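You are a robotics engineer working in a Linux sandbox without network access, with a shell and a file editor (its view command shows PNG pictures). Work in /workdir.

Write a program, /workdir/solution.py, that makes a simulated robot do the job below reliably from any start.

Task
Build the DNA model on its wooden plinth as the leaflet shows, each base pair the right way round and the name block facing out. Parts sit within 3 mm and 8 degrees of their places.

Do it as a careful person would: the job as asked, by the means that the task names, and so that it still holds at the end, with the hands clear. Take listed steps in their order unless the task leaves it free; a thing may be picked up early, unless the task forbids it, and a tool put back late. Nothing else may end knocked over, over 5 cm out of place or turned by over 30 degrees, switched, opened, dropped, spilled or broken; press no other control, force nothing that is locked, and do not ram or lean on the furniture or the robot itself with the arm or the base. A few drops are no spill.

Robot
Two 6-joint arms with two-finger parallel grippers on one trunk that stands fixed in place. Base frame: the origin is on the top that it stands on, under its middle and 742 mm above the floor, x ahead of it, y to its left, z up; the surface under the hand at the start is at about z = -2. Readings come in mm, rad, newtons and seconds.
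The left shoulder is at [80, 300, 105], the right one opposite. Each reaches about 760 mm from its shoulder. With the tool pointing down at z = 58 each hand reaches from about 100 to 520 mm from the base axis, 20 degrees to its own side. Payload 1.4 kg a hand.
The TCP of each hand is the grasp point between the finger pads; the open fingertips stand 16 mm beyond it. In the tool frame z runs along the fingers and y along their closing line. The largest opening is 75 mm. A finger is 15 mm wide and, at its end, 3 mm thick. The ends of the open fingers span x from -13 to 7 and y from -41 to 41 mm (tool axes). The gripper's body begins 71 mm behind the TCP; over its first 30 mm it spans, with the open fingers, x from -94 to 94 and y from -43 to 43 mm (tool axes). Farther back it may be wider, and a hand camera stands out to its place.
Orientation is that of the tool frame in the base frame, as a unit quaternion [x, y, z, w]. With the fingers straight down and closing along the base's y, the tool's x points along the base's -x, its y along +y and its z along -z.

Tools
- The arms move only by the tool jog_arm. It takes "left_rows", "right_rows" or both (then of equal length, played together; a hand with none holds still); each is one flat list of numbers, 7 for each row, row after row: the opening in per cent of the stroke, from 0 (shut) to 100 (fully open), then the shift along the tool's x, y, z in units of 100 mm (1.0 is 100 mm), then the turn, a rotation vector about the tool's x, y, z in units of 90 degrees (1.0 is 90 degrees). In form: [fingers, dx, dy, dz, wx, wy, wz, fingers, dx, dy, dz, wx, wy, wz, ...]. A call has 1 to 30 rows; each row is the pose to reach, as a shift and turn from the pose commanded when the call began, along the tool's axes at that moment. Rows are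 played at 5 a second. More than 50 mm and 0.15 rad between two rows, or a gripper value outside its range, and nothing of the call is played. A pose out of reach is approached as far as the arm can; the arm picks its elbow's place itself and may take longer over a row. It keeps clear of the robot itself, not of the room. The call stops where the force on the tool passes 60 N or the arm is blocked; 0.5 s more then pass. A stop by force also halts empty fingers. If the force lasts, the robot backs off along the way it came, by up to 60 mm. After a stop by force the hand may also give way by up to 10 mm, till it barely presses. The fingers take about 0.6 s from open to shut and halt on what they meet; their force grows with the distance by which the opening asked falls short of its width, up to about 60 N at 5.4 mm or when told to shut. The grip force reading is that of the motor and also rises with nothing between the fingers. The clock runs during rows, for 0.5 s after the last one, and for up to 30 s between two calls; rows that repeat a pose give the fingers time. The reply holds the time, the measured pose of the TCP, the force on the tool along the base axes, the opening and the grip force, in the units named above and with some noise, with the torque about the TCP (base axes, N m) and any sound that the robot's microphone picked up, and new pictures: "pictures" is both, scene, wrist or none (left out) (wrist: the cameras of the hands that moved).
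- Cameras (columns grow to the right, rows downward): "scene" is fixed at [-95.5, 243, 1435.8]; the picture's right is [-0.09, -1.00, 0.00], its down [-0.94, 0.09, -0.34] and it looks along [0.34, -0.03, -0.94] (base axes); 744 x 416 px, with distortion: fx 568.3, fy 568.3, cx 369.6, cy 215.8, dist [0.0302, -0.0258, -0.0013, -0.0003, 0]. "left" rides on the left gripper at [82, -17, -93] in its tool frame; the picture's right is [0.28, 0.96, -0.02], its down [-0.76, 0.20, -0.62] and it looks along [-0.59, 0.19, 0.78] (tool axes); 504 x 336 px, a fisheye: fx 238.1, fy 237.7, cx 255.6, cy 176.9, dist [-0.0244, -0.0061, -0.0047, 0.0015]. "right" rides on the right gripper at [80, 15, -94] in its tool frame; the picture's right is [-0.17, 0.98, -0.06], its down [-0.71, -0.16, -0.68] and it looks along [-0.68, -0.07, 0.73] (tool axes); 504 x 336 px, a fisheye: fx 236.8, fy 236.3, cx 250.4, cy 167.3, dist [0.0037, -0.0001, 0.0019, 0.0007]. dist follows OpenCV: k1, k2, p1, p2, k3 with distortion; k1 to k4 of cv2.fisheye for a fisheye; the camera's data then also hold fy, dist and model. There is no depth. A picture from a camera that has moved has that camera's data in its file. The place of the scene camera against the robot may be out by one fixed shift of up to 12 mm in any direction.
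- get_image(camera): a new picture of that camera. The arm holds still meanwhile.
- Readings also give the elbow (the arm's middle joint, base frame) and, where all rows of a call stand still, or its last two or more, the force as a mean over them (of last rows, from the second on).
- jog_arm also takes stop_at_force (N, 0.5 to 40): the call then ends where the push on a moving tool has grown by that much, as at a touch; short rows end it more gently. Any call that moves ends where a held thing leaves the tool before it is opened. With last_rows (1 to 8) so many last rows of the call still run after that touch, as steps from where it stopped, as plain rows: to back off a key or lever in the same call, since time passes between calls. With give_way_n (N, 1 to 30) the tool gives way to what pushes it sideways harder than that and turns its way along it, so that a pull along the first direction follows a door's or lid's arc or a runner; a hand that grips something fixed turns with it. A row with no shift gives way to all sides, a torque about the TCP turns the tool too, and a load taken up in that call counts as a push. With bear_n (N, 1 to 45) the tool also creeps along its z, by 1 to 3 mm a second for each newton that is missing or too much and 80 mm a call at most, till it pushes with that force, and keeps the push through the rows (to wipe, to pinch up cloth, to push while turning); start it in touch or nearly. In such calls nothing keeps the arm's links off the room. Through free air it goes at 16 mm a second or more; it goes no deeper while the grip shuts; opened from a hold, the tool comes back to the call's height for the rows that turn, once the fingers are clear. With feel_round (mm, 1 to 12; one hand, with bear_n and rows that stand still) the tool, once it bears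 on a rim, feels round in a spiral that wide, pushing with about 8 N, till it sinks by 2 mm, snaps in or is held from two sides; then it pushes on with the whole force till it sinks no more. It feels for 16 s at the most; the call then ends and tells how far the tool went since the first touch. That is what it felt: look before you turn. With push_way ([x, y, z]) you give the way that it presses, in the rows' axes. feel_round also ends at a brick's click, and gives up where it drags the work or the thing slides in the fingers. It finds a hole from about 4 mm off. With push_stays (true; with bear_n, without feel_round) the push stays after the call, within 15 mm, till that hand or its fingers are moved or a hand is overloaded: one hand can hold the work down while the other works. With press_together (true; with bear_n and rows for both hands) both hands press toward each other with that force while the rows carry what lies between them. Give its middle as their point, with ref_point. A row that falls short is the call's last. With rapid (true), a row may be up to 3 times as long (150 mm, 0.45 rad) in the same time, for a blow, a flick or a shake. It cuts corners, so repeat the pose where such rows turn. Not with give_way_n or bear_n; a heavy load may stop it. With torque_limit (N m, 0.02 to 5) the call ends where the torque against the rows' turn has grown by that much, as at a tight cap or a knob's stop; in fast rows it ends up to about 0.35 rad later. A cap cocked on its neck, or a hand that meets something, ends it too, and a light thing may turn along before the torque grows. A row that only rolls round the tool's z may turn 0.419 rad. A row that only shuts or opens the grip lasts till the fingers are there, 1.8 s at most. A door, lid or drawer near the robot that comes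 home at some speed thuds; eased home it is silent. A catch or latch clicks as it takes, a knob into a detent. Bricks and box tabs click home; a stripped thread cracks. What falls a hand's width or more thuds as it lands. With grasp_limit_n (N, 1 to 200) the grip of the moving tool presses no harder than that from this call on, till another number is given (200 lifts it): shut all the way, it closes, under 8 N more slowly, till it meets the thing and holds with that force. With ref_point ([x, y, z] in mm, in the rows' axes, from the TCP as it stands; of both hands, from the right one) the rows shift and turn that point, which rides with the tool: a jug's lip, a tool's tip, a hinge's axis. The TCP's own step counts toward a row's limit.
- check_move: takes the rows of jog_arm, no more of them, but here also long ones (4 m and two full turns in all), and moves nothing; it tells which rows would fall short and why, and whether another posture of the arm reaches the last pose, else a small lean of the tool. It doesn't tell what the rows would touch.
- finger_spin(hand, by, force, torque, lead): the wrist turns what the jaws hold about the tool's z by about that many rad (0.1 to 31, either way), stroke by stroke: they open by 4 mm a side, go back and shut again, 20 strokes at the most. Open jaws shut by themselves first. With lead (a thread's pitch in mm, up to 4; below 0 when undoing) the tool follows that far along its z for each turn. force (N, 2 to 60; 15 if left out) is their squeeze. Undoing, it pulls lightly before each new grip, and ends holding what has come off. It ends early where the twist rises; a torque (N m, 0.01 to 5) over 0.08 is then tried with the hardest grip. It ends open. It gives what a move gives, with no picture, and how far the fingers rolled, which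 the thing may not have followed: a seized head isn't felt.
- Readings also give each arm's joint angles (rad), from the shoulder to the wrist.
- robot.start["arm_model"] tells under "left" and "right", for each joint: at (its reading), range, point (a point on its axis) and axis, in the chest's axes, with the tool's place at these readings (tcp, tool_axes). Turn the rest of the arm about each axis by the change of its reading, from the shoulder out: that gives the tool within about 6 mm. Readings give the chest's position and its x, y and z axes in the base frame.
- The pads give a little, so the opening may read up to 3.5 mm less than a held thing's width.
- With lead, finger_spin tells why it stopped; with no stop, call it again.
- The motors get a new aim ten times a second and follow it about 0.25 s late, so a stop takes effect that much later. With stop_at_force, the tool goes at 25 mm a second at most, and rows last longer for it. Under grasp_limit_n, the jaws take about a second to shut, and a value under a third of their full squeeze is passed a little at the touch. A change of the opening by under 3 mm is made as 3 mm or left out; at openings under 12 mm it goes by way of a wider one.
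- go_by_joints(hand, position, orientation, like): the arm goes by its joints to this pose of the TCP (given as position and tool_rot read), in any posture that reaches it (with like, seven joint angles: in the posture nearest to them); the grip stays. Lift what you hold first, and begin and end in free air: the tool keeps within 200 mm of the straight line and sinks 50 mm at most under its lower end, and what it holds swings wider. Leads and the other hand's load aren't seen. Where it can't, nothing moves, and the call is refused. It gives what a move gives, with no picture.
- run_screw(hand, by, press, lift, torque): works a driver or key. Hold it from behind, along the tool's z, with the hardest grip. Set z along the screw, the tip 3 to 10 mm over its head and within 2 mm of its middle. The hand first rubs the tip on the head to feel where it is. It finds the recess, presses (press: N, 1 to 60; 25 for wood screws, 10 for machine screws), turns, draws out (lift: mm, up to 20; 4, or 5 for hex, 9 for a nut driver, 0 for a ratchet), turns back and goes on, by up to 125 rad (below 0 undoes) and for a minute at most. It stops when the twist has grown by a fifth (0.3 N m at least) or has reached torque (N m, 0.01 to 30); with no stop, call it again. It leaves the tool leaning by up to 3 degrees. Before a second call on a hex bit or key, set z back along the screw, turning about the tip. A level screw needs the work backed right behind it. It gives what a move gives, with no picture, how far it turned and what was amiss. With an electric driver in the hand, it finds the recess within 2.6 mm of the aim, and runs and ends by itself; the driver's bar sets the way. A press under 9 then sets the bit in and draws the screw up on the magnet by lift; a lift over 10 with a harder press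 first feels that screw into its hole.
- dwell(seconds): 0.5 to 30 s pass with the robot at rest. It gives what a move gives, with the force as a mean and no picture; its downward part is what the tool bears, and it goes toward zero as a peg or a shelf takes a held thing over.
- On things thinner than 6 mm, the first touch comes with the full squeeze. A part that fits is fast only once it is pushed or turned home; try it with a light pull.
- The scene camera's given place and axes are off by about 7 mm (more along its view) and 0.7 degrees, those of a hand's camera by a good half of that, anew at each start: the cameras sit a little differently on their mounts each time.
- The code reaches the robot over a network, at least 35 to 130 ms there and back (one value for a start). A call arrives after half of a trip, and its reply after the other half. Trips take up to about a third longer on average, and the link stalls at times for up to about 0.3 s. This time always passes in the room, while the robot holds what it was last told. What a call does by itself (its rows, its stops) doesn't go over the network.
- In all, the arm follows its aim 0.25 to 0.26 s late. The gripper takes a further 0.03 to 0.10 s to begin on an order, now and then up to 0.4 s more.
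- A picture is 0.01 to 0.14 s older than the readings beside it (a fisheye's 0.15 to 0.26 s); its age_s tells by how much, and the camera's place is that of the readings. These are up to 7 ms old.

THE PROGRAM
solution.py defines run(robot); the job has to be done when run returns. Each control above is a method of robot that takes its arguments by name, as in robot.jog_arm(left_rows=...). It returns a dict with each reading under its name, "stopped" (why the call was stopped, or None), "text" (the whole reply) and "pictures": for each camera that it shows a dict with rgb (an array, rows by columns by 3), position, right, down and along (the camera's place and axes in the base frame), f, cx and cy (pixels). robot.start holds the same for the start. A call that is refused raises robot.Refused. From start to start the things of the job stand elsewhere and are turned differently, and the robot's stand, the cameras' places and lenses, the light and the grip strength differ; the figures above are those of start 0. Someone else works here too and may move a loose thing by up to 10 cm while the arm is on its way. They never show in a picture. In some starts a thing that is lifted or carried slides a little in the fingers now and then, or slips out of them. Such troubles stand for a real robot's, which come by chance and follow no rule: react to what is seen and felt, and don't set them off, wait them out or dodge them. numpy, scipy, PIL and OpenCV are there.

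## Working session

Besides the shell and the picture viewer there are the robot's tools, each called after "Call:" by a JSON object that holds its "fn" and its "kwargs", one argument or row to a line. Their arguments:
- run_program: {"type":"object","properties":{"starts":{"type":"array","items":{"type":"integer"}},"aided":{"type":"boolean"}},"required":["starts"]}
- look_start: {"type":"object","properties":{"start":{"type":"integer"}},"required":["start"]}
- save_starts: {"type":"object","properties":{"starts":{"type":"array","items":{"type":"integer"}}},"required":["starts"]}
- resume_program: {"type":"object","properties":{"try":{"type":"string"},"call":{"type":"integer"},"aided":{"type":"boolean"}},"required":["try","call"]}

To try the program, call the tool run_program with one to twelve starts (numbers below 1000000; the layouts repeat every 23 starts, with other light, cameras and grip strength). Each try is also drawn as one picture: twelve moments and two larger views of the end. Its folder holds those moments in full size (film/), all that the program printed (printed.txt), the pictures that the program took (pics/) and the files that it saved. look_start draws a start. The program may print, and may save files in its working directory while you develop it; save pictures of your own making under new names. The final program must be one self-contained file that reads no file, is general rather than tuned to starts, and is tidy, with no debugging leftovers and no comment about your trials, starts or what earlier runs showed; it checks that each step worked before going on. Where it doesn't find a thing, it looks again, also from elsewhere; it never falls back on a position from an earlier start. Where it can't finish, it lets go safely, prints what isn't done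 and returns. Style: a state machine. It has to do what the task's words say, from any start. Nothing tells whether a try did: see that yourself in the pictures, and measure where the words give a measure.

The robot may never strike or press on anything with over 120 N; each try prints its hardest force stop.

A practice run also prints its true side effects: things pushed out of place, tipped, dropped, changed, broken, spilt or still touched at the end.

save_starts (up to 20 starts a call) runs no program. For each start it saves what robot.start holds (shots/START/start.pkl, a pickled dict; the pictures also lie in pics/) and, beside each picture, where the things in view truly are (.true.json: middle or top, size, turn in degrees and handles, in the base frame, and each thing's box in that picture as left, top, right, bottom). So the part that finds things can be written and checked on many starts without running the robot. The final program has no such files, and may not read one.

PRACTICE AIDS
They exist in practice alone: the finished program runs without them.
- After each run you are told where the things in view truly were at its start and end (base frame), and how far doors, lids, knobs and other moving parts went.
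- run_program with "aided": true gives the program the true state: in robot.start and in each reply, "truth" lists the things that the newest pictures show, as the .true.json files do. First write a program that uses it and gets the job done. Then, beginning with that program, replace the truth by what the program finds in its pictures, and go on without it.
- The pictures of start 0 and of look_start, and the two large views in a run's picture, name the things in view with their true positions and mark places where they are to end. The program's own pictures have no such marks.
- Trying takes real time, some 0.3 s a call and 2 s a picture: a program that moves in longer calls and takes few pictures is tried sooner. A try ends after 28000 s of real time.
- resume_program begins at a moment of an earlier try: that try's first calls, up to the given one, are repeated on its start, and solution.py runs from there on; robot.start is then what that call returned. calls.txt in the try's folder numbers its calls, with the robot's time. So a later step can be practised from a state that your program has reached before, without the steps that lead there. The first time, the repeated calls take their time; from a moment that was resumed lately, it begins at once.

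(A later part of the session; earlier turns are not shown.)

View /workdir/view/a.png

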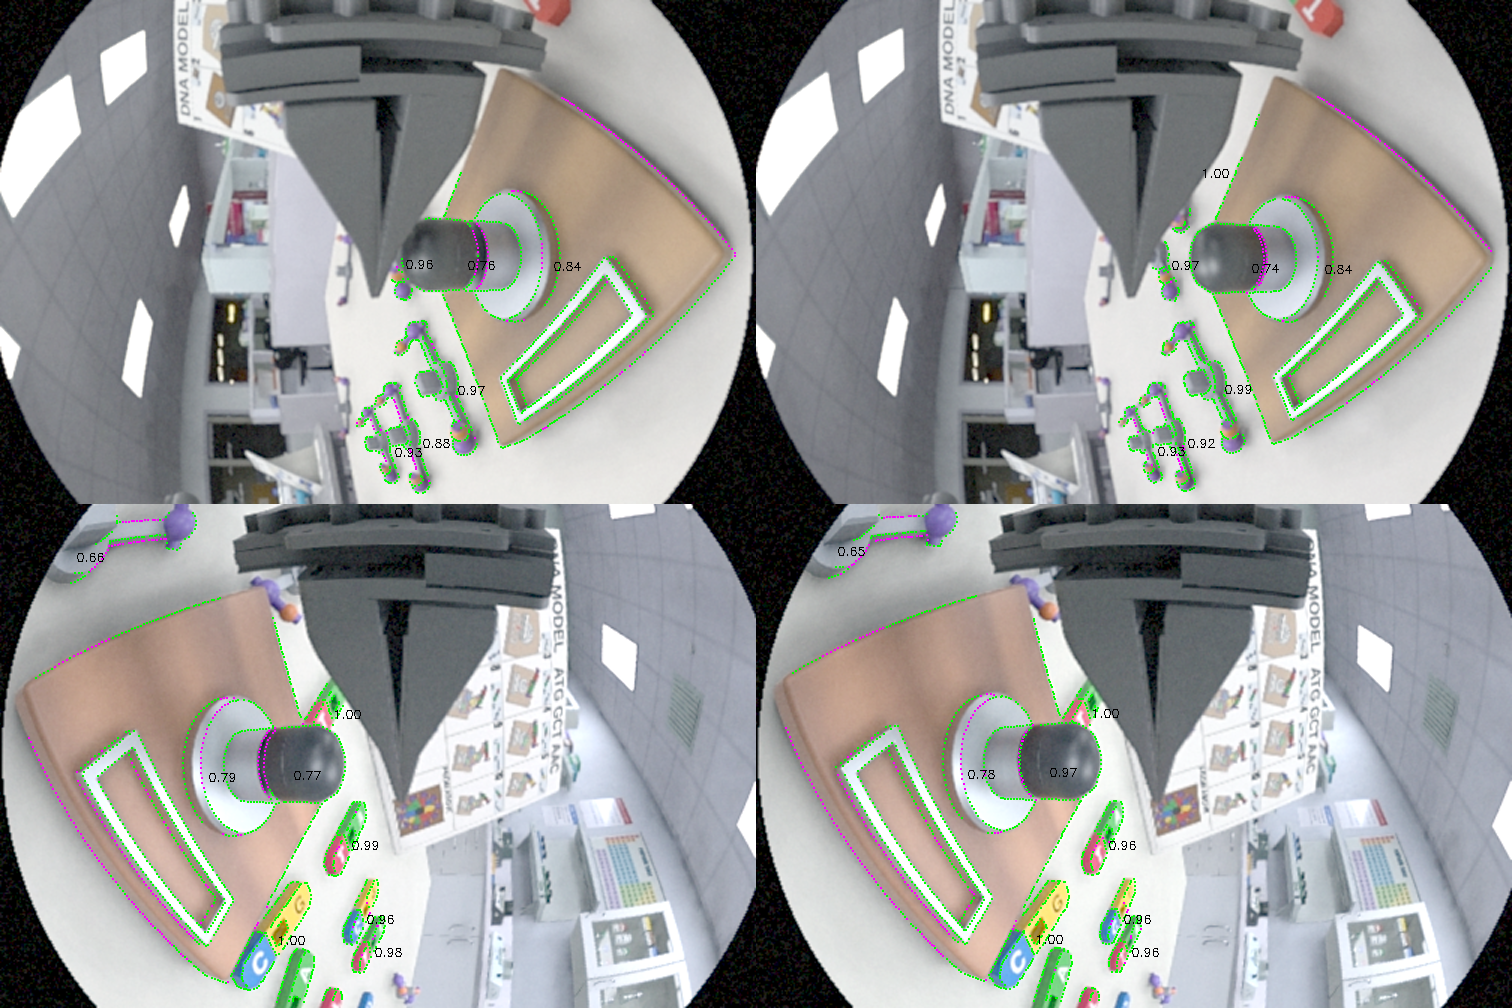

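```bash
cd /workdir && wc -l src/* dev/* && cat src/n_machine.py
```

```text
    90 src/a_geometry.py
   154 src/b_solids.py
   109 src/c_kit.py
   228 src/d_view.py
    84 src/f_kinematics.py
    98 src/g_arm.py
   278 src/h_world.py
   201 src/i_look.py
   139 src/j_leaflet.py
   170 src/k_room.py
   183 src/l_plan.py
   165 src/m_skills.py
   384 src/n_machine.py
     0 dev/P.json
     0 dev/P2.json
     0 dev/P_009_start0.json
     0 dev/P_011_start10.json
     0 dev/P_011_start6.json
    10 dev/blk.py
    84 dev/cad.py
    24 dev/cams.pkl
     3 dev/cap_test.py
    37 dev/dry.py
    13 dev/ed.py
    14 dev/fitarm.py
    35 dev/fitarm2.py
    47 dev/fitfinger.py
    70 dev/fitkit.py
    65 dev/fitkit2.py
    13 dev/grab.py
    28 dev/joints.py
    18 dev/judge.py
     1 dev/keep.sh
    50 dev/kin.py
    27 dev/lib.py
    14 dev/logs.py
     1 dev/mk.sh
    13 dev/mont.py
    22 dev/p1.py
    31 dev/p2.py
    11 dev/p3.py
    12 dev/p4.py
    76 dev/p5.py
    11 dev/p6.py
    11 dev/pic.py
   591 dev/poses0.pkl
    50 dev/probe_head.py
    19 dev/reach.py
    51 dev/rec.py
    43 dev/replay.py
   134 dev/rows_left.pkl
    61 dev/rows_right.pkl
    17 dev/show.py
    24 dev/surv.py
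    15 dev/t.py
    19 dev/truths.py
  4048 total
# ---------------------------------------------------------------------------
# The state machine
# ---------------------------------------------------------------------------


class Builder:
    """Each state is a method that does one thing, checks it and returns the next state."""

    MOST_SETBACKS, MOST_SEARCHES = 10, 14
    PRESSES = (26, 35, 45)

    def __init__(self, robot):
        self.robot, self.body = robot, Body(robot)
        self.world = self.body.world
        self.planner = Planner(self.world)
        self.steps = leaflet_steps(STRAND)
        self.move, self.no_block_at = None, []
        self.setbacks = self.searches = 0

    def run(self):
        state = self.survey
        while state:
            try:
                state = state()
            except (Setback, self.robot.Refused) as trouble:
                print("Setback:", trouble)
                self.setbacks += 1
                state = self.recover if self.setbacks <= self.MOST_SETBACKS + 4 else self.finish

    # -- Finding things ------------------------------------------------------

    def survey(self):
        """Both hands look over the table from high up."""
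        body, world = self.body, self.world
        for hand in body.hands:
            hand.arm.get_in_step()
        for view in ((35, 300, 200, 16), (-35, 300, 200, 16), (-50, 170, 160, 4), (0, 170, 160, 4),
                     (50, 170, 160, 4)):
            body.perform({hand: [(posture, FULL_GAP) for posture in hand.arm.paced([hand.overview(*view)], 38)]
                          for hand in body.hands}, look=True)
        world.leaflet = find_leaflet(world, body.looks)
        for look in body.looks:
            world.curiosity *= 1 - 0.7 * body.view_merits(look.hand, look.camera()[None], self.cells(), UP, 330)[0]
        self.look_for_block(body.looks)
        return self.choose

    def cells(self):
        return np.c_[self.world.cells, np.full(len(self.world.cells), self.world.floor)]

    def look_for_block(self, looks):
        place = find_block(self.world, looks, self.no_block_at)
        if place is not None:
            block = self.world.add(BLOCK, place)
            self.world.belief.forget(block, spread((2.5, 2.5, 0.1), (0.1, 0.1, 3)))

    def missing(self):
        """The kinds of which fewer loose parts are known than the open steps need."""
        wanted = [PLINTH] + [step.kind for step in self.steps if not step.part]
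        return [kind for kind in KINDS if len(self.world.loose(kind)) < wanted.count(kind)]

    def search(self):
        """One more look at the table, where a missing part is most likely."""
        self.searches += 1
        self.world.curiosity *= 1 - 0.7 * self.body.view(self.cells(), UP, self.world.curiosity, 330)
        if BLOCK in self.missing():
            self.look_for_block(self.body.looks[-1 - min(self.searches, 3):])
        return self.choose

    def read_lettering(self, block):
        """Looks at one of the block's long sides; returns that side and whether the name is on it."""
        for _ in range(3):
            normals = np.outer((-1, 1), block.pose()[:3, 1])
            self.body.view(block.pose()[:3, 3] + 8 * normals + 10 * UP, normals, np.ones(2), 190)
            if block not in self.world.parts:
                break
            if self.body.sees(block):
                side, named = lettering(self.body.looks[-1], block)
                if named is not None:
                    return side, named
        return None, False

    def find_front(self):
        """Finds out which side of the name block bears the name, and makes that its -y side."""
        block = self.world.handled = self.world.loose(BLOCK)[0]
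        side, named = self.read_lettering(block)
        if side is None:
            self.no_block_at.append(block.pose()[:2, 3])
            self.give_up_on(block)
        if named == (side > 0):
            block.put(block.parent, block.local @ turn(z=np.pi), spread((1, 1, 0.1), (0.1, 0.1, 1)))
        block.turn_known = True
        return self.choose

    def give_up_on(self, part):
        if part in self.world.parts:
            self.world.lose(part)
        raise Setback("the %s is not where it was" % part.kind.name)

    # -- Deciding ------------------------------------------------------------

    def choose(self):
        """Decides on the next move toward the first open step of the leaflet."""
        world, planner = self.world, self.planner
        step = next((step for step in self.steps if not step.part), None)
        if step is None:
            return self.inspect
        if self.setbacks > self.MOST_SETBACKS:
            return self.finish
        parts = world.loose(step.kind)
        needed_now = not (parts and world.plinth)
        if self.missing() and self.searches < (self.MOST_SEARCHES if needed_now else 2):
            return self.search
        if needed_now:
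            print("The %s was not found." % (step.kind if world.plinth else PLINTH).name)
            return self.finish
        if step.kind is BLOCK and not parts[0].turn_known:
            return self.find_front
        hemmed = planner.hemmed_in()
        urgent = ([part for part in parts if part.parent is world.plinth]
                  or [part for part in parts if part in hemmed])
        self.move = planner.supply(step, urgent) if urgent else None
        if step.under and step.under.under:
            for part in hemmed:
                self.move = self.move or (planner.clear_away(part) if part.relays < 2 else None)
        self.move = self.move or planner.supply(step, parts)
        if not self.move:
            raise Setback("no hand can bring %s to its place" % step.name)
        return self.approach

    # -- Taking a part -------------------------------------------------------

    def approach(self):
        """Brings the open jaws down around the part, by sight."""
        body, move = self.body, self.move
        hand, part = move.hand, move.part
        body.make_way_for(hand)
        self.world.handled = part
        hover = hand.reach(shift(z=PICK_HOVER) @ part.pose(), move.grip)[0]
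        body.travel(hand, hover, move.width + JAW_PLAY, look=True)
        for tolerance in (0.0, 2.0, 2.2, 2.5, 3.2):
            if not body.sees(part):
                self.give_up_on(part)
            off = (hand.jaws.pose() @ inverse(move.grip) - part.pose())[:3, 3]
            DEBUG("approach", off)
            if np.linalg.norm(off[:2]) < 1.4 * tolerance and abs(off[2]) < tolerance:
                return self.grasp
            way = [shift(z=z) @ part.pose() for z in (0.8 * off[2], 0.1 * off[2], 0.0)]
            body.glide(hand, way, move.grip, 6, look=True)
        raise Setback("the jaws do not get around the %s" % part.kind.name)

    def holds(self):
        return abs(self.move.hand.arm.gap + 1 - self.move.width) < 3.5

    def grasp(self):
        """Shuts the jaws, checks the width between them and lifts."""
        move = self.move
        hand, part = move.hand, move.part
        in_jaws = inverse(hand.jaws.pose()) @ part.pose()
        planned = inverse(move.grip)
        self.body.set_jaws(hand, 0.0)
        if not self.holds():
            raise Setback("the jaws did not shut on the %s" % part.kind.name)
        # The pads centre the part and square it with themselves.
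        lean = rotation_vector(in_jaws[:3, :3] @ planned[:3, :3].T)[1]
        in_jaws = pose(turn(y=lean) @ planned, in_jaws[:3, 3] * (1, 0, 1))
        part.put(hand.jaws, in_jaws @ turn(z=move.twin_turn), spread(0.7, 0.7))
        self.body.rise(hand, PICK_HOVER)
        return self.carry if part.turn_known else self.find_slot

    def find_slot(self):
        """Shows the cap's underside to the other hand's camera, to learn how its slot lies."""
        hand, cap = self.move.hand, self.move.part
        for _ in range(4):
            self.body.present(hand, cap)
            yaw, match = slot_in(self.body.looks[-1], cap)
            DEBUG("slot", yaw / DEG, match)
            self.body.make_way_for(hand)
            if match > 0.6:
                cap.put(hand.jaws, cap.local @ turn(z=yaw), spread(0.7, 0.7))
                self.move.spot, cap.turn_known = self.move.spot @ turn(z=yaw), True
                return self.carry
        raise Setback("the slot in the cap does not show")

    # -- Putting it in its place ---------------------------------------------

    def goal(self):
        step = self.move.step
        return seat_of(self.world, step) @ shift(z=step.snug * self.world.size) if step else self.move.spot

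    def entry(self):
        return self.move.step.entry * self.world.size

    def offset(self):
        """The twist from the goal to the part."""
        off = to_twist(inverse(self.goal()) @ self.move.part.pose())
        off[5] = wrap(off[5], self.move.part.kind.fit_symmetry)
        return off

    def check_load(self):
        if not self.holds():
            raise Setback("the %s has slipped out of the fingers" % self.move.part.kind.name)
        if self.move.step and not self.body.sees(self.move.part):
            raise Setback("the %s does not sit in the fingers as it did" % self.move.part.kind.name)

    def steer(self, offsets, step, look=False, touching=False):
        """Takes the held part through poses relative to its goal."""
        if touching:
            self.world.belief.loosen(self.world.plinth, spread((0.4, 0.4, 0), (0, 0, 0.3)))
            for part in self.world.parts:
                if part.built_in:
                    self.world.belief.loosen(part, spread((1, 1, 0.1), (0.3, 0.3, 1)) * part.local[2, 3] / 300)
        self.body.glide(self.move.hand, [self.goal() @ T for T in offsets], inverse(self.move.part.local),
                        step, look, touching)

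    def carry(self):
        """Takes the part over its goal, and checks that both are as expected."""
        move = self.move
        height = self.entry() + SEAT_HOVER if move.step else PICK_HOVER
        for _ in range(3):
            posture, lean = move.hand.reach(shift(z=height) @ self.goal(), inverse(move.part.local))
            if lean == np.inf:
                raise Setback("the %s cannot be put down with this grip" % move.part.kind.name)
            self.body.travel(move.hand, posture, look=True)
            self.check_load()
            if np.linalg.norm(self.offset()[:2]) < 12:
                break
        if not move.step:
            return self.set_down
        built = [self.world.plinth] + [step.part for step in self.steps if step.part]
        if not any(map(self.body.sees, built[-2:])):
            raise Setback("the seat for %s does not show" % move.step.name)
        return self.align

    def set_down(self):
        """Stands the part on the table, to be taken again."""
        move = self.move
        beads = carried(move.spot[None], move.part.shape.beads(8) * self.world.size)
        if Room(self.world, move.hand).clearance(beads, 5)[0] < 5:
            raise Setback("the spot for the %s is no longer free" % move.part.kind.name)
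        self.steer([shift(z=6), shift(z=2), shift(z=-1.5)], 5)
        move.part.relays += 1
        T = move.part.pose()
        move.part.put(self.world.table, shift(*T[:2, 3]) @ turn(z=yaw_of(T)),
                      spread((1, 1, 0.1), (0.1, 0.1, 1.5)))
        self.let_go()
        if not self.body.sees(move.part):
            self.give_up_on(move.part)
        return self.choose

    def align(self):
        """Centres the part just above its seat, by sight."""
        tolerance = 0.5 if self.move.part.kind is BLOCK else 0.9
        for gap in (3.5, 2.5, 2.0, 2.0):
            self.steer([shift(z=self.entry() + gap)], 4, look=True)
            self.check_load()
            off = self.offset()
            DEBUG("align", off)
            if np.abs(off[:2]).max() < tolerance and abs(off[5]) < 1.2 * tolerance * DEG:
                break
        return self.insert

    def insert(self):
        """Lowers the part with a light push, and eases it about where it catches."""
        move = self.move
        # Every further attempt comes down a little differently.
        miss = from_twist(self.body.chance.normal(0, spread((0.4, 0.4, 0), (0, 0, 1))) * min(move.attempts, 2))
        move.attempts += 1
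        if move.part.kind is CAP:
            # The cap's shadow on its seat would pass for a slide in the fingers.
            self.world.handled = None
        self.steer([miss @ shift(z=self.entry() + 1), miss @ shift(z=self.entry() - 4)], 1.5)
        catches = 0
        for _ in range(8):
            height = self.offset()[2]
            aim = max(height - 7, -3.0)
            self.steer([shift(z=aim)], 2, look=aim < -2, touching=True)
            DEBUG("insert", aim, self.offset())
            if self.offset()[2] < 1.3 and aim < -2:
                return self.release
            if self.offset()[2] > height - 2:
                catches += 1
                if catches > 2:
                    break
                angles = np.arange(10) * np.pi / 4
                circle = [shift(1.8 * catches * np.cos(a), 1.8 * catches * np.sin(a), aim + 2)
                          @ turn(z=1.5 * catches * DEG * np.sin(1.5 * a)) for a in angles]
                self.steer(circle + [shift(z=aim + 2)], 4, look=True, touching=True)
        self.steer([shift(z=self.entry() + 8)], 3, look=True, touching=True)
        if move.attempts >= 4:
            raise Setback("%s does not go home" % move.step.name)
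        return self.align

    def let_go(self):
        self.body.set_jaws(self.move.hand, self.move.width + JAW_PLAY)
        self.body.rise(self.move.hand, PICK_HOVER - 6, look=True)

    def release(self):
        """Lets go, and checks from above that the part sits in its place."""
        step, part, plinth = self.move.step, self.move.part, self.world.plinth
        sunk = np.clip(-self.offset()[2], 0, step.snug)
        part.put(plinth, inverse(plinth.pose()) @ self.goal() @ shift(z=-sunk),
                 spread((0.7, 0.7, 0.5), (0.4, 0.4, 1.2)))
        self.let_go()
        if not self.body.sees(part):
            self.give_up_on(part)
        off = self.offset() + sunk * np.eye(6)[2]
        DEBUG("released", off, part.local[:2, 3])
        if np.abs(off[:3]).max() > 2.0 or np.linalg.norm(off[3:]) > 5 * DEG:
            raise Setback("%s does not sit right" % step.name)
        return self.press if step.snug else self.tick_off

    def press(self):
        """Presses the cap home as a thumb would: a level hand cannot buckle the helix sideways."""
        body, step, cap = self.body, self.move.step, self.move.part

        def top(above=0.0):
            return shift(*apply(cap.pose(), UP * (CAP.shape.high[2] * self.world.size + above)))

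        hand, grip = self.planner.thumb(cap, top(), self.PRESSES[-1])
        self.move = Move(hand, cap, grip, 0.0, 0.0, step)
        body.make_way_for(hand)
        body.travel(hand, hand.reach(top(PICK_HOVER), grip)[0], 0.0, look=True)
        for force in self.PRESSES:
            body.glide(hand, [top(8)], grip, 5, look=True)
            body.glide(hand, [top()], grip, 2)
            body.push(hand, np.linspace(1, 4, 4))
            off = (hand.jaws.pose() @ inverse(grip) - top())[:3, 3]
            DEBUG("thumb on", off, hand.arm.force)
            if np.abs(off[:2]).max() < 4 and off[2] > -7:
                body.push(hand, np.r_[np.linspace(0, force - 4, 14)[1:], [force - 4] * 3])
                DEBUG("thumb push", (hand.jaws.pose() @ inverse(grip) - top())[:3, 3], hand.arm.force, (hand.arm.read - hand.arm.aim).tolist())
                body.push(hand, np.linspace(0, 4 - force, 11)[1:])
            body.push(hand, (-2, -4))
            self.world.belief.loosen(cap, spread((0.3, 0.3, 3), 0.3))
            body.glide(hand, [top(20)], grip, 6, look=True)
            height = to_twist(inverse(seat_of(self.world, step)) @ cap.pose())[2]
            DEBUG("insert", height)
            if body.sees(cap) and height < (1.2 if force < self.PRESSES[-1] else 2.6):
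                return self.tick_off
        if height < step.snug + 1.5:
            print("The cap does not go home.")
            return self.finish
        cap.turn_known = False
        raise Setback("the cap's slot does not take the peg")

    def tick_off(self):
        self.move.step.part, self.move.part.built_in = self.move.part, True
        self.move, self.setbacks, self.searches = None, 0, 0
        return self.choose

    # -- Setbacks and the end ------------------------------------------------

    def recover(self):
        """Gets the hand into free air; what it still holds is stood on the table to start afresh."""
        move, world = self.move, self.world
        if move is None:
            return self.search
        hand, part = move.hand, move.part
        if world.load_of(hand) and self.holds():
            self.body.rise(hand, 20, look=True)
            move.step, move.spot = None, self.planner.refuge(hand, part)
            return self.carry
        if world.load_of(hand):
            world.lose(part)
        self.move = None
        self.body.set_jaws(hand, move.width + JAW_PLAY)
        self.body.rise(hand, PICK_HOVER, look=True)
        return self.choose

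    def inspect(self):
        return self.finish

    def finish(self):
        """Takes the hands clear and tells what is not done."""
        try:
            self.body.make_way_for(None)
        except (Setback, self.robot.Refused) as trouble:
            print("The hands stay where they are:", trouble)
        undone = [step.name for step in self.steps if not step.part]
        print("Not done: " + ", ".join(undone) + "." if undone else "The model is built.")


def run(robot):
    Builder(robot).run()
```

```bash
cd /workdir && cat src/m_skills.py
```

```text
# ---------------------------------------------------------------------------
# Moving and looking
# ---------------------------------------------------------------------------


class Setback(Exception):
    """A step did not work out; the state machine decides how to go on."""


def straight(A, B, step):
    """Poses from A to B, at most step mm or half as many degrees apart."""
    twist = to_twist(inverse(A) @ B)
    count = int(max(np.linalg.norm(twist[:3]), 2 * np.linalg.norm(twist[3:]) / DEG) / step) + 1
    return [A @ from_twist(twist * k / count) for k in range(1, count + 1)]


class Body:
    """The robot's two arms and eyes, working on the shared picture of the world."""

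    def __init__(self, robot):
        self.world = World([Arm(robot, side) for side in ("left", "right")], robot.start)
        self.robot, self.hands, self.chance = robot, self.world.hands, np.random.default_rng(0)
        self.looks = [Look(self.world, hand, robot.start["pictures"][hand.arm.side]) for hand in self.hands]

    def sees(self, part):
        return part in self.looks[-1].fits

    def perform(self, scripts, look=False):
        rest = 1 if look else 0
        reply = play(self.robot, {hand.arm: script + script[-1:] * rest for hand, script in scripts.items()}, look)
        for hand in scripts:
            hand.follow()
        if reply["stopped"]:
            raise Setback("the arm was stopped: " + reply["stopped"])
        for hand in scripts if look else ():
            if self.world.handled:
                self.world.belief.widen(self.world.handled, self.world.leeway(self.world.handled, 0.3, 0.3))
            self.looks = self.looks[-15:] + [Look(self.world, hand, reply["pictures"][hand.arm.side])]

    def riders(self, hand, gap):
        beads, load = hand_beads(hand, gap, 12), self.world.load_of(hand)
        if load:
            beads = np.vstack([beads, carried(load.local, load.shape.beads(12) * self.world.size)])
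        return beads

    def route(self, hand, posture, opening):
        arm = hand.arm
        if not arm.in_step:
            arm.get_in_step()
            hand.follow()
        goal = posture.clip(arm.kin.low + 0.03, arm.kin.high - 0.03)
        return Route(Room(self.world, hand), goal, self.riders(hand, max(opening, arm.gap))).find()

    def travel(self, hand, posture, opening=None, look=False):
        """Goes to a posture through free air."""
        opening = hand.arm.opening if opening is None else opening
        way = self.route(hand, posture, opening)
        if way is None:
            raise Setback("there is no clear way for the %s arm" % hand.arm.side)
        stride = 28 if self.world.load_of(hand) else 38
        self.perform({hand: [(each, opening) for each in hand.arm.paced(way, stride)]}, look)

    def make_way_for(self, hand):
        """Sends every other hand to rest."""
        for other in self.hands:
            if other is not hand and np.abs(other.arm.aim - other.rest).max() > 0.05:
                self.travel(other, other.rest)

    def glide(self, hand, targets, grip, step, look=False, touching=False):
        """Takes a gripped frame straight through poses, making up for each joint's dead travel.

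        In free air the way starts where the hand is. In touch it starts where the hand was bound
        for, so that the push does not build up from call to call.
        """
        arm = hand.arm
        start = hand.bound_for if touching else hand.jaws.pose()
        way = [start @ inverse(grip)]
        for target in targets:
            way += straight(way[-1], target, step)
        dead = (arm.STICKING - hand.linkage.values[6:12]).clip(0)
        stray = (0.0 if touching else 0.5) * (arm.aim - arm.lag - arm.read)
        at, aim, heading, script = hand.posture_for(start)[0], arm.aim, arm.lag / arm.STICKING, []
        for posture in hand.reach(np.array(way[1:]), grip)[0]:
            change = posture - at
            moving = (np.abs(change) > 8e-4) | (change * heading > 0.6 * np.abs(change))
            aim = aim + moving * (change - stray + (np.sign(change) - heading) * dead)
            at, heading, stray = at + moving * change, np.where(moving, np.sign(change), heading), stray * ~moving
            script.append((aim.clip(arm.kin.low + 0.01, arm.kin.high - 0.01), arm.opening))
        hand.bound_for = hand.chain(at)[0]
        self.perform({hand: script}, look)

    def rise(self, hand, height, look=False):
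        tips = shift(z=14)
        self.glide(hand, [shift(z=height) @ hand.jaws.pose() @ tips], inverse(tips), 8, look)

    def push(self, hand, forces):
        """Adds these downward forces, one for each row, to the hand's present push."""
        arm = hand.arm
        self.perform({hand: [(arm.aim + arm.bearing_down(arm.read, force), arm.opening) for force in forces]})

    def set_jaws(self, hand, opening, look=False):
        self.perform({hand: [(hand.arm.aim, opening)] * 3}, look)

    def view_merits(self, hand, cameras, points, normals, distance):
        """For each camera pose and point: how squarely and closely the point would show."""
        picture = Picture(self.robot.start["pictures"][hand.arm.side])
        sight = points - cameras[:, None, :3, 3]
        seen, far = sight @ cameras[:, :3, :3], np.linalg.norm(sight, axis=2)
        back = inverse(hand.camera.local)
        fingers = [(FINGERS[side], back @ shift(y=side * FULL_GAP / 2), 1.0) for side in FINGERS]
        grid = np.indices(picture.size // 8).T * 8 + 4
        free = picture.inside(grid, 16) & (trace(fingers, picture.rays(grid.reshape(-1, 2)))[1] < 0).reshape(grid.shape[:2])
        free = cv2.erode(free.astype(np.float32), np.ones((5, 5), np.uint8))
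        shown = cv2.remap(free, picture.pixels(seen).astype(np.float32) / 8 - 0.5, None, cv2.INTER_LINEAR)
        squareness = (-1.3 * (sight * normals).sum(2) / far).clip(0, 1)
        return shown * squareness * np.minimum(1.0, distance / far) ** 3

    def free_postures(self, hand, most_lean, most_sideways, count):
        """Postures, drawn at random, that hold the hand well clear of everything."""
        bearing, radius, z, lean, sideways, roll = self.chance.uniform(
            (-1.5, 130, 60, -0.2, -most_sideways, -1.6), (1.5, 540, 330, most_lean, most_sideways, 1.6),
            (count, 6)).T
        R = about(2, bearing) @ about(1, -lean) @ about(0, sideways) @ about(2, roll) @ DOWN[:3, :3]
        p = np.c_[hand.arm.kin.base[:2] + np.c_[radius * np.cos(bearing), radius * np.sin(bearing)], z]
        postures, slack = hand.posture_for(poses(R, p))
        postures = postures[slack > 0.1]
        room = Room(self.world, hand, other_at_rest=True)
        return postures[(room.gaps(postures, hand_beads(hand, FULL_GAP, 40), 36) > (35, 18, 35)).all(1)]

    def view(self, points, normals, weights, distance):
        """Looks at points from where most of their weight shows; returns how well each did."""
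        options = []
        for hand in self.hands:
            postures = self.free_postures(hand, 1.2, 0.5, 1500)
            merits = self.view_merits(hand, hand.chain(postures)[0] @ hand.camera.local, points, normals, distance)
            worth = merits @ weights / (20 + np.abs(postures - hand.arm.aim).sum(1))
            options += [(worth[k], hand, postures[k], merits[k]) for k in np.argsort(-worth)[:3]]
        for _, hand, posture, merits in sorted(options, key=lambda option: -option[0]):
            self.make_way_for(hand)
            if self.route(hand, posture, FULL_GAP):
                self.travel(hand, posture, FULL_GAP, look=True)
                return merits
        raise Setback("there is no clear way to a place to look from")

    def present(self, hand, part):
        """Turns the underside of a held part to the other hand's camera, low over the table."""
        viewer = self.world.other(hand)
        holds, views = self.free_postures(hand, 2.0, 1.4, 5000), self.free_postures(viewer, 1.5, 1.0, 2500)
        places = hand.chain(holds)[0] @ part.local
        low = (places[:, 2, 3] < 180) & (np.abs(places[:, 1, 3]) < 300) & self.world.is_table(places[:, :2, 3])
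        holds, places = holds[low], places[low]
        cameras = viewer.chain(views)[0] @ viewer.camera.local
        worth = self.view_merits(viewer, cameras, places[:, :3, 3], -0.7 * places[:, :3, 2], 150) ** 2
        worth /= 100 + places[:, 2, 3]
        for view, hold in zip(*np.unravel_index(np.argsort(-worth, axis=None)[:3000], worth.shape)):
            own = arm_beads(hand, holds[hold], self.riders(hand, hand.arm.gap))
            other = arm_beads(viewer, views[view], self.riders(viewer, FULL_GAP))
            if ((cdist(own[:, :3], other[:, :3]) - own[:, 3:] - other[:, 3]).min() > 45
                    and self.route(hand, holds[hold], 0.0)):
                self.travel(hand, holds[hold])
                self.travel(viewer, views[view], FULL_GAP, look=True)
                return
        raise Setback("the hands cannot meet to look under the %s" % part.kind.name)
```

```bash
cd /workdir && cat src/l_plan.py src/g_arm.py
```

```text
# ---------------------------------------------------------------------------
# Choosing the part, the hand and the grip
# ---------------------------------------------------------------------------

LEANS = np.arange(-45, 46, 5) * DEG
JAW_PLAY, MOST_ROLL = 13.0, 1.93
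PICK_HOVER, SEAT_HOVER = 34.0, 18.0


def grips_of(kind, size):
    """The jaws' poses on a part, for each of its turns and each lean about the closing line."""
    turns = about(2, np.array(list(kind.grips))[:, None] * DEG)
    grips = poses(turns @ DOWN[:3, :3] @ about(1, LEANS), np.zeros(3)) @ shift(z=-12)
    lowest = apply(grips, FINGERS[1].corners[:8])[..., 2].min(-1)
    grips[..., 2, 3] += kind.tip_height * size - lowest
    return grips


def sized(T, size):
    return pose(T, T[:3, 3] * size)


def seat_of(world, step):
    """Where a step's part has to go on the model as it truly stands, eased toward the plinth's axis."""
    place = world.plinth.pose() @ sized(step.place, world.size)
    if step.under is None:
        return place
    seat = step.under.part.pose() @ sized(inverse(step.under.place) @ step.place, world.size)
    return shift(*(0.5 * (place - seat)[:2, 3]).clip(-0.6, 0.6)) @ seat


class Move:
    """A hand takes a part with a grip, to a step's seat or else to a spot on the table."""

    def __init__(self, hand, part, grip, width, twin_turn, step=None, spot=None):
        self.hand, self.part, self.grip, self.width = hand, part, grip, width
        self.twin_turn, self.step, self.spot = twin_turn, step, spot
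        self.attempts = 0


class Planner:
    """Weighs the ways to get on with a step. Costs are arrays over a part's grips."""

    RELAY_COST = 5.0

    def __init__(self, world):
        self.world = world

    def costs(self, hand, kind, place, rise, hover, **room):
        """What it costs to have the open jaws on a part at a place, from rise up to hover above it."""
        size, room = self.world.size, Room(self.world, hand, other_at_rest=True, **room)
        places = np.array([shift(z=z) @ place for z in (2.0, rise, hover)])[:, None, None]
        postures, leans = hand.reach(places, grips_of(kind, size))
        costs = (leans[1] / (2 * DEG)) ** 2 + (leans[2] / (15 * DEG)) ** 2
        costs += (LEANS / DEG / (20 if kind is BLOCK else 35)) ** 2
        costs += 0.2 * postures[1, ..., 5] ** 2 + 2 * (1.1 - postures[1, ..., 2]).clip(0)
        costs[(leans[:2].max(0) > 14.5 * DEG) | (np.abs(postures[..., 5]).max(0) > MOST_ROLL)] = np.inf
        for row, width in enumerate(kind.grips.values()):
            able = np.flatnonzero(costs[row] < np.inf)
            if len(able):
                beads = arm_beads(hand, postures[::2, row, able].reshape(-1, 6),
                                  hand_beads(hand, width * size + JAW_PLAY, 7))
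                beads[..., 3] += 5 * (beads[..., 3] > 0)
                gap = room.clearance(beads, 7).reshape(2, -1).min(0)
                blocked = (gap < 1.5) | (room.headroom(beads[:len(able)]) < 1.0)
                costs[row, able] += np.where(blocked, np.inf, (7 - gap) / 3)
        return costs

    def pick_costs(self, hand, part, place=None, **room):
        place = part.pose() if place is None else place
        return self.costs(hand, part.kind, place, 0.0, PICK_HOVER, ignore=part, **room)

    @staticmethod
    def twins(kind):
        """By how many of its grips' turns a part may be turned without it mattering."""
        turns = np.array(list(kind.grips)) * DEG
        return np.flatnonzero(np.abs(wrap(turns, kind.fit_symmetry)) < 0.01)

    def join(self, hand, part, pick, put, **goal):
        """The cost and the move for the best grip, given the costs at its two ends."""
        kind, twins = part.kind, self.twins(part.kind)
        costs = np.array([pick + np.roll(put, twin, axis=0) for twin in twins])
        twin, row, lean = np.unravel_index(costs.argmin(), costs.shape)
        width = list(kind.grips.values())[row] * self.world.size
        return costs.min(), Move(hand, part, grips_of(kind, self.world.size)[row, lean], width,
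                                 list(kind.grips)[twins[twin]] * DEG, **goal)

    def hemmed_in(self):
        """The loose parts that no hand could take once the helix stands."""
        world = self.world
        return [part for part in world.parts if part.parent is world.table and part.kind.grips
                and not any(self.pick_costs(hand, part, model_built=True).min() < 6 for hand in world.hands)]

    def spots(self, part, hands):
        """Free poses for a part on the table, the best for these hands first."""
        world = self.world
        places = np.mgrid[120:560:20, -700:701:20].reshape(2, -1).T
        reach = cdist(places, [hand.arm.kin.base[:2] for hand in hands])
        fit = (world.is_table(places) & (np.abs(reach - 350) < 190).all(1)
               & (np.linalg.norm(places - world.plinth.pose()[:2, 3], axis=1) > 140))
        places, yaws = np.c_[places[fit], np.full(fit.sum(), world.floor)], np.arange(0, 360, 30) * DEG
        spots = poses(about(2, yaws), places[:, None]).reshape(-1, 4, 4)
        beads = np.vstack([part.shape.beads(14) * world.size, (0, 0, 8, 22)])
        gap = Room(world, hands[0], part, other_at_rest=True).clearance(carried(spots, beads), 25)
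        costs = np.repeat((((reach[fit] - 350) / 100) ** 2).sum(1), len(yaws)) - gap / 5
        costs += np.linalg.norm(spots[:, :3, 3] - part.pose()[:3, 3], axis=1) / 300
        costs += np.random.default_rng(part.relays).exponential(1.5, len(costs))
        return [spots[k] for k in np.argsort(costs) if gap[k] > 8]

    def relay(self, part, picks, seats):
        """The best move to a spot from which the part can be taken on; picks and seats are by hand."""
        options = [(np.inf, None)]
        routes = sorted(((picks[a].min() + seats[b].min(), a, b) for a in picks for b in seats),
                        key=lambda route: route[0])
        for least, first, second in routes:
            if least + 1 >= min(option[0] for option in options):
                break
            for count, spot in enumerate(self.spots(part, (first, second))[:120]):
                onward = self.pick_costs(second, part, spot, model_built=True)
                cost, move = self.join(first, part, picks[first], self.pick_costs(first, part, spot), spot=spot)
                options.append((cost + self.join(second, part, onward, seats[second])[0], move))
                if min(option[0] for option in options) < least + 0.5 + count / 6:
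                    break
        return min(options, key=lambda option: option[0])

    def refuge(self, hand, part):
        """A spot where a hand can stand the part that it holds."""
        room, fingers = Room(self.world, hand), hand_beads(hand, hand.arm.gap + JAW_PLAY, 7)
        for spot in self.spots(part, [hand])[:400]:
            postures, leans = hand.reach(np.array([spot, shift(z=PICK_HOVER) @ spot]), inverse(part.local))
            if (leans.max() < 4 * DEG and np.abs(postures[:, 5]).max() < MOST_ROLL
                    and room.clearance(arm_beads(hand, postures, fingers), 16).min() > 15):
                return spot
        raise Setback("there is no free spot for the %s" % part.kind.name)

    def thumb(self, part, top, force):
        """The hand, and its jaws' pose on the top of a part, to press it with a finger's outer face."""
        options = []
        for hand in self.world.hands:
            arm, room = hand.arm, Room(self.world, hand, part, other_at_rest=True)
            for side, yaw in itertools.product(FINGERS, np.arange(0, 360, 10) * DEG):
                grip = turn(z=yaw) @ DOWN @ turn(x=side * 80 * DEG) @ shift(3, -5 * side, -3)
                postures, leans = hand.reach(np.array([shift(z=z) @ top for z in (-6, PICK_HOVER)]), grip)
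                if leans.max() > DEG or arm.kin.slack(postures[0] + arm.bearing_down(postures[0], force)) < 0.05:
                    continue
                beads = arm_beads(hand, postures, hand_beads(hand, 0.0, 7))
                gap = min(room.clearance(beads[:, beads[0, :, 3] > 0], 25).min(), room.headroom(beads).min(),
                          4 * room.clearance(beads, 8).min())
                if gap > 5:
                    reach = np.linalg.norm(top[:2, 3] - arm.kin.base[:2])
                    options.append((reach / 30 + 3 * postures[0, 5] ** 2 - gap, hand, grip))
        if not options:
            raise Setback("no hand can press the %s" % part.kind.name)
        DEBUG("thumb", len(options), min(option[0] for option in options))
        return min(options, key=lambda option: option[0])[1:]

    def clear_away(self, part):
        picks = {hand: self.pick_costs(hand, part) for hand in self.world.hands}
        return self.relay(part, picks, {hand: np.zeros_like(picks[hand]) for hand in picks})[1]

    def supply(self, step, parts):
        """The best move of one of the parts to the step's seat, or toward it; or None."""
        world, seat = self.world, seat_of(self.world, step)
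        entry = step.entry * world.size
        seats = {hand: self.costs(hand, step.kind, seat, entry - 2, entry + SEAT_HOVER) for hand in world.hands}
        picks = {part: {hand: self.pick_costs(hand, part) for hand in world.hands} for part in parts}
        for part, hand in itertools.product(parts, world.hands):
            picks[part][hand] += np.linalg.norm((part.pose() - seat)[:2, 3]) / 300 + 2 / (1 + part.sightings)
        best = min((self.join(hand, part, picks[part][hand], seats[hand], step=step)
                    for part in parts for hand in world.hands if part.turn_known),
                   key=lambda option: option[0], default=(np.inf, None))
        ideal = min(costs.min() for costs in seats.values())
        for part in sorted(parts, key=lambda part: min(costs.min() for costs in picks[part].values())):
            surcharge = self.RELAY_COST * (1 + 3 * part.relays)
            if ideal + min(costs.min() for costs in picks[part].values()) + surcharge + 2 < best[0]:
                cost, move = self.relay(part, picks[part], seats)
                if cost + surcharge < best[0]:
                    DEBUG("relay cost", cost, "direct", best[0], "ideal", ideal)
                    return move
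        DEBUG("direct cost", best[0], "ideal", ideal)
        return best[1] if best[0] < np.inf else None


# ---------------------------------------------------------------------------
# Driving an arm
# ---------------------------------------------------------------------------

FULL_GAP = 75.0
DOWN = np.diag([-1.0, 1.0, -1.0, 1.0])


class Arm:
    """Keeps one arm's readings and the posture it was last told, and turns postures into rows."""

    # Friction leaves each joint about this far short of its aim.
    STICKING = np.array([1.8, 4.8, 4.6, 4.5, 2.6, 2.3]) * 1e-3
    # How hard each joint pulls toward its aim, in N mm for a rad.
    STIFFNESS = np.array([80, 80, 80, 10, 10, 10]) * 1e3

    def __init__(self, robot, side):
        self.robot, self.side = robot, side
        self.kin = Kinematics(robot.start, side)
        self.note(robot.start)
        self.aim, self.lag, self.opening = self.read, np.zeros(6), FULL_GAP
        self.in_step = False

    def note(self, reply):
        quaternion = reply[self.side + "_tool_rot"]
        self.tool = pose(Rotation.from_quat(quaternion).as_matrix(), reply[self.side + "_position"])
        self.read = self.kin.solve(self.tool)[0]
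        self.gap = reply[self.side + "_finger_gap"]
        self.force = np.array(reply[self.side + "_contact_force"], float)

    def get_in_step(self):
        """Rows count from the commanded pose; only a move to an absolute pose makes it known."""
        for margin in (0.05, 0.15, 0.3):
            posture = self.read.clip(self.kin.low + margin, self.kin.high - margin)
            T = self.kin.tool(posture)
            try:
                reply = self.robot.go_by_joints(
                    hand=self.side, position=T[:3, 3].tolist(),
                    orientation=Rotation.from_matrix(T[:3, :3]).as_quat().tolist())
            except self.robot.Refused:
                continue
            self.note(reply)
            self.in_step = not reply["stopped"]
            self.aim = posture if self.in_step else self.read
            return

    def paced(self, postures, stride):
        """The way through the postures, in rows of at most stride mm that start and end gently."""
        corners = np.vstack([self.aim, postures])
        shares = np.linspace(0, 1, 9)[1:, None, None]
        fine = corners[:-1] + shares * np.diff(corners, axis=0)
        fine = np.vstack([self.aim, fine.transpose(1, 0, 2).reshape(-1, 6)])
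        T = self.kin.tool(fine)
        step = np.maximum(np.linalg.norm(np.diff(T[:, :3, 3], axis=0), axis=1),
                          200 * np.linalg.norm(np.diff(T[:, :3, :3], axis=0), axis=(1, 2)))
        gone = np.r_[0.0, np.cumsum(step + 1e-9)]
        for count in itertools.count(1):
            speeds = np.minimum(np.arange(1, count + 1), np.arange(count, 0, -1)).clip(0, 3) / 3
            if speeds.sum() * stride >= gone[-1]:
                break
        marks = np.cumsum(speeds) / speeds.sum() * gone[-1]
        return list(np.transpose([np.interp(marks, gone, joint) for joint in fine.T]))

    def bearing_down(self, posture, force):
        """How far beyond a posture the joints must aim for the TCP to push straight down."""
        return -force * self.kin.jacobian(posture, self.kin.tool(posture)[:3, 3])[2] / self.STIFFNESS

    def rows(self, script):
        back, rows = inverse(self.kin.tool(self.aim)), []
        for posture, opening in script:
            twist = to_twist(back @ self.kin.tool(posture))
            rows += [100 * opening / FULL_GAP, *twist[:3] / 100, *twist[3:] / (90 * DEG)]
        return [float(value) for value in rows]

    def played(self, script, reply):
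        self.note(reply)
        for posture, self.opening in script:
            self.lag = (self.lag + posture - self.aim).clip(-self.STICKING, self.STICKING)
            self.aim = posture
        if reply["stopped"]:
            self.aim, self.in_step = self.read, False


def play(robot, scripts, look=False):
    """Plays a list of (posture, opening) on each arm at once, and returns the last reply."""
    length = max(len(script) for script in scripts.values())
    for first in range(0, length, 30):
        pieces = {arm: (script + script[-1:] * length)[first:min(first + 30, length)]
                  for arm, script in scripts.items()}
        call = {"pictures": "wrist"} if look and first + 30 >= length else {}
        reply = robot.jog_arm(**call, **{arm.side + "_rows": arm.rows(pieces[arm]) for arm in pieces})
        for arm in pieces:
            arm.played(pieces[arm], reply)
        if reply["stopped"]:
            break
    return reply
```

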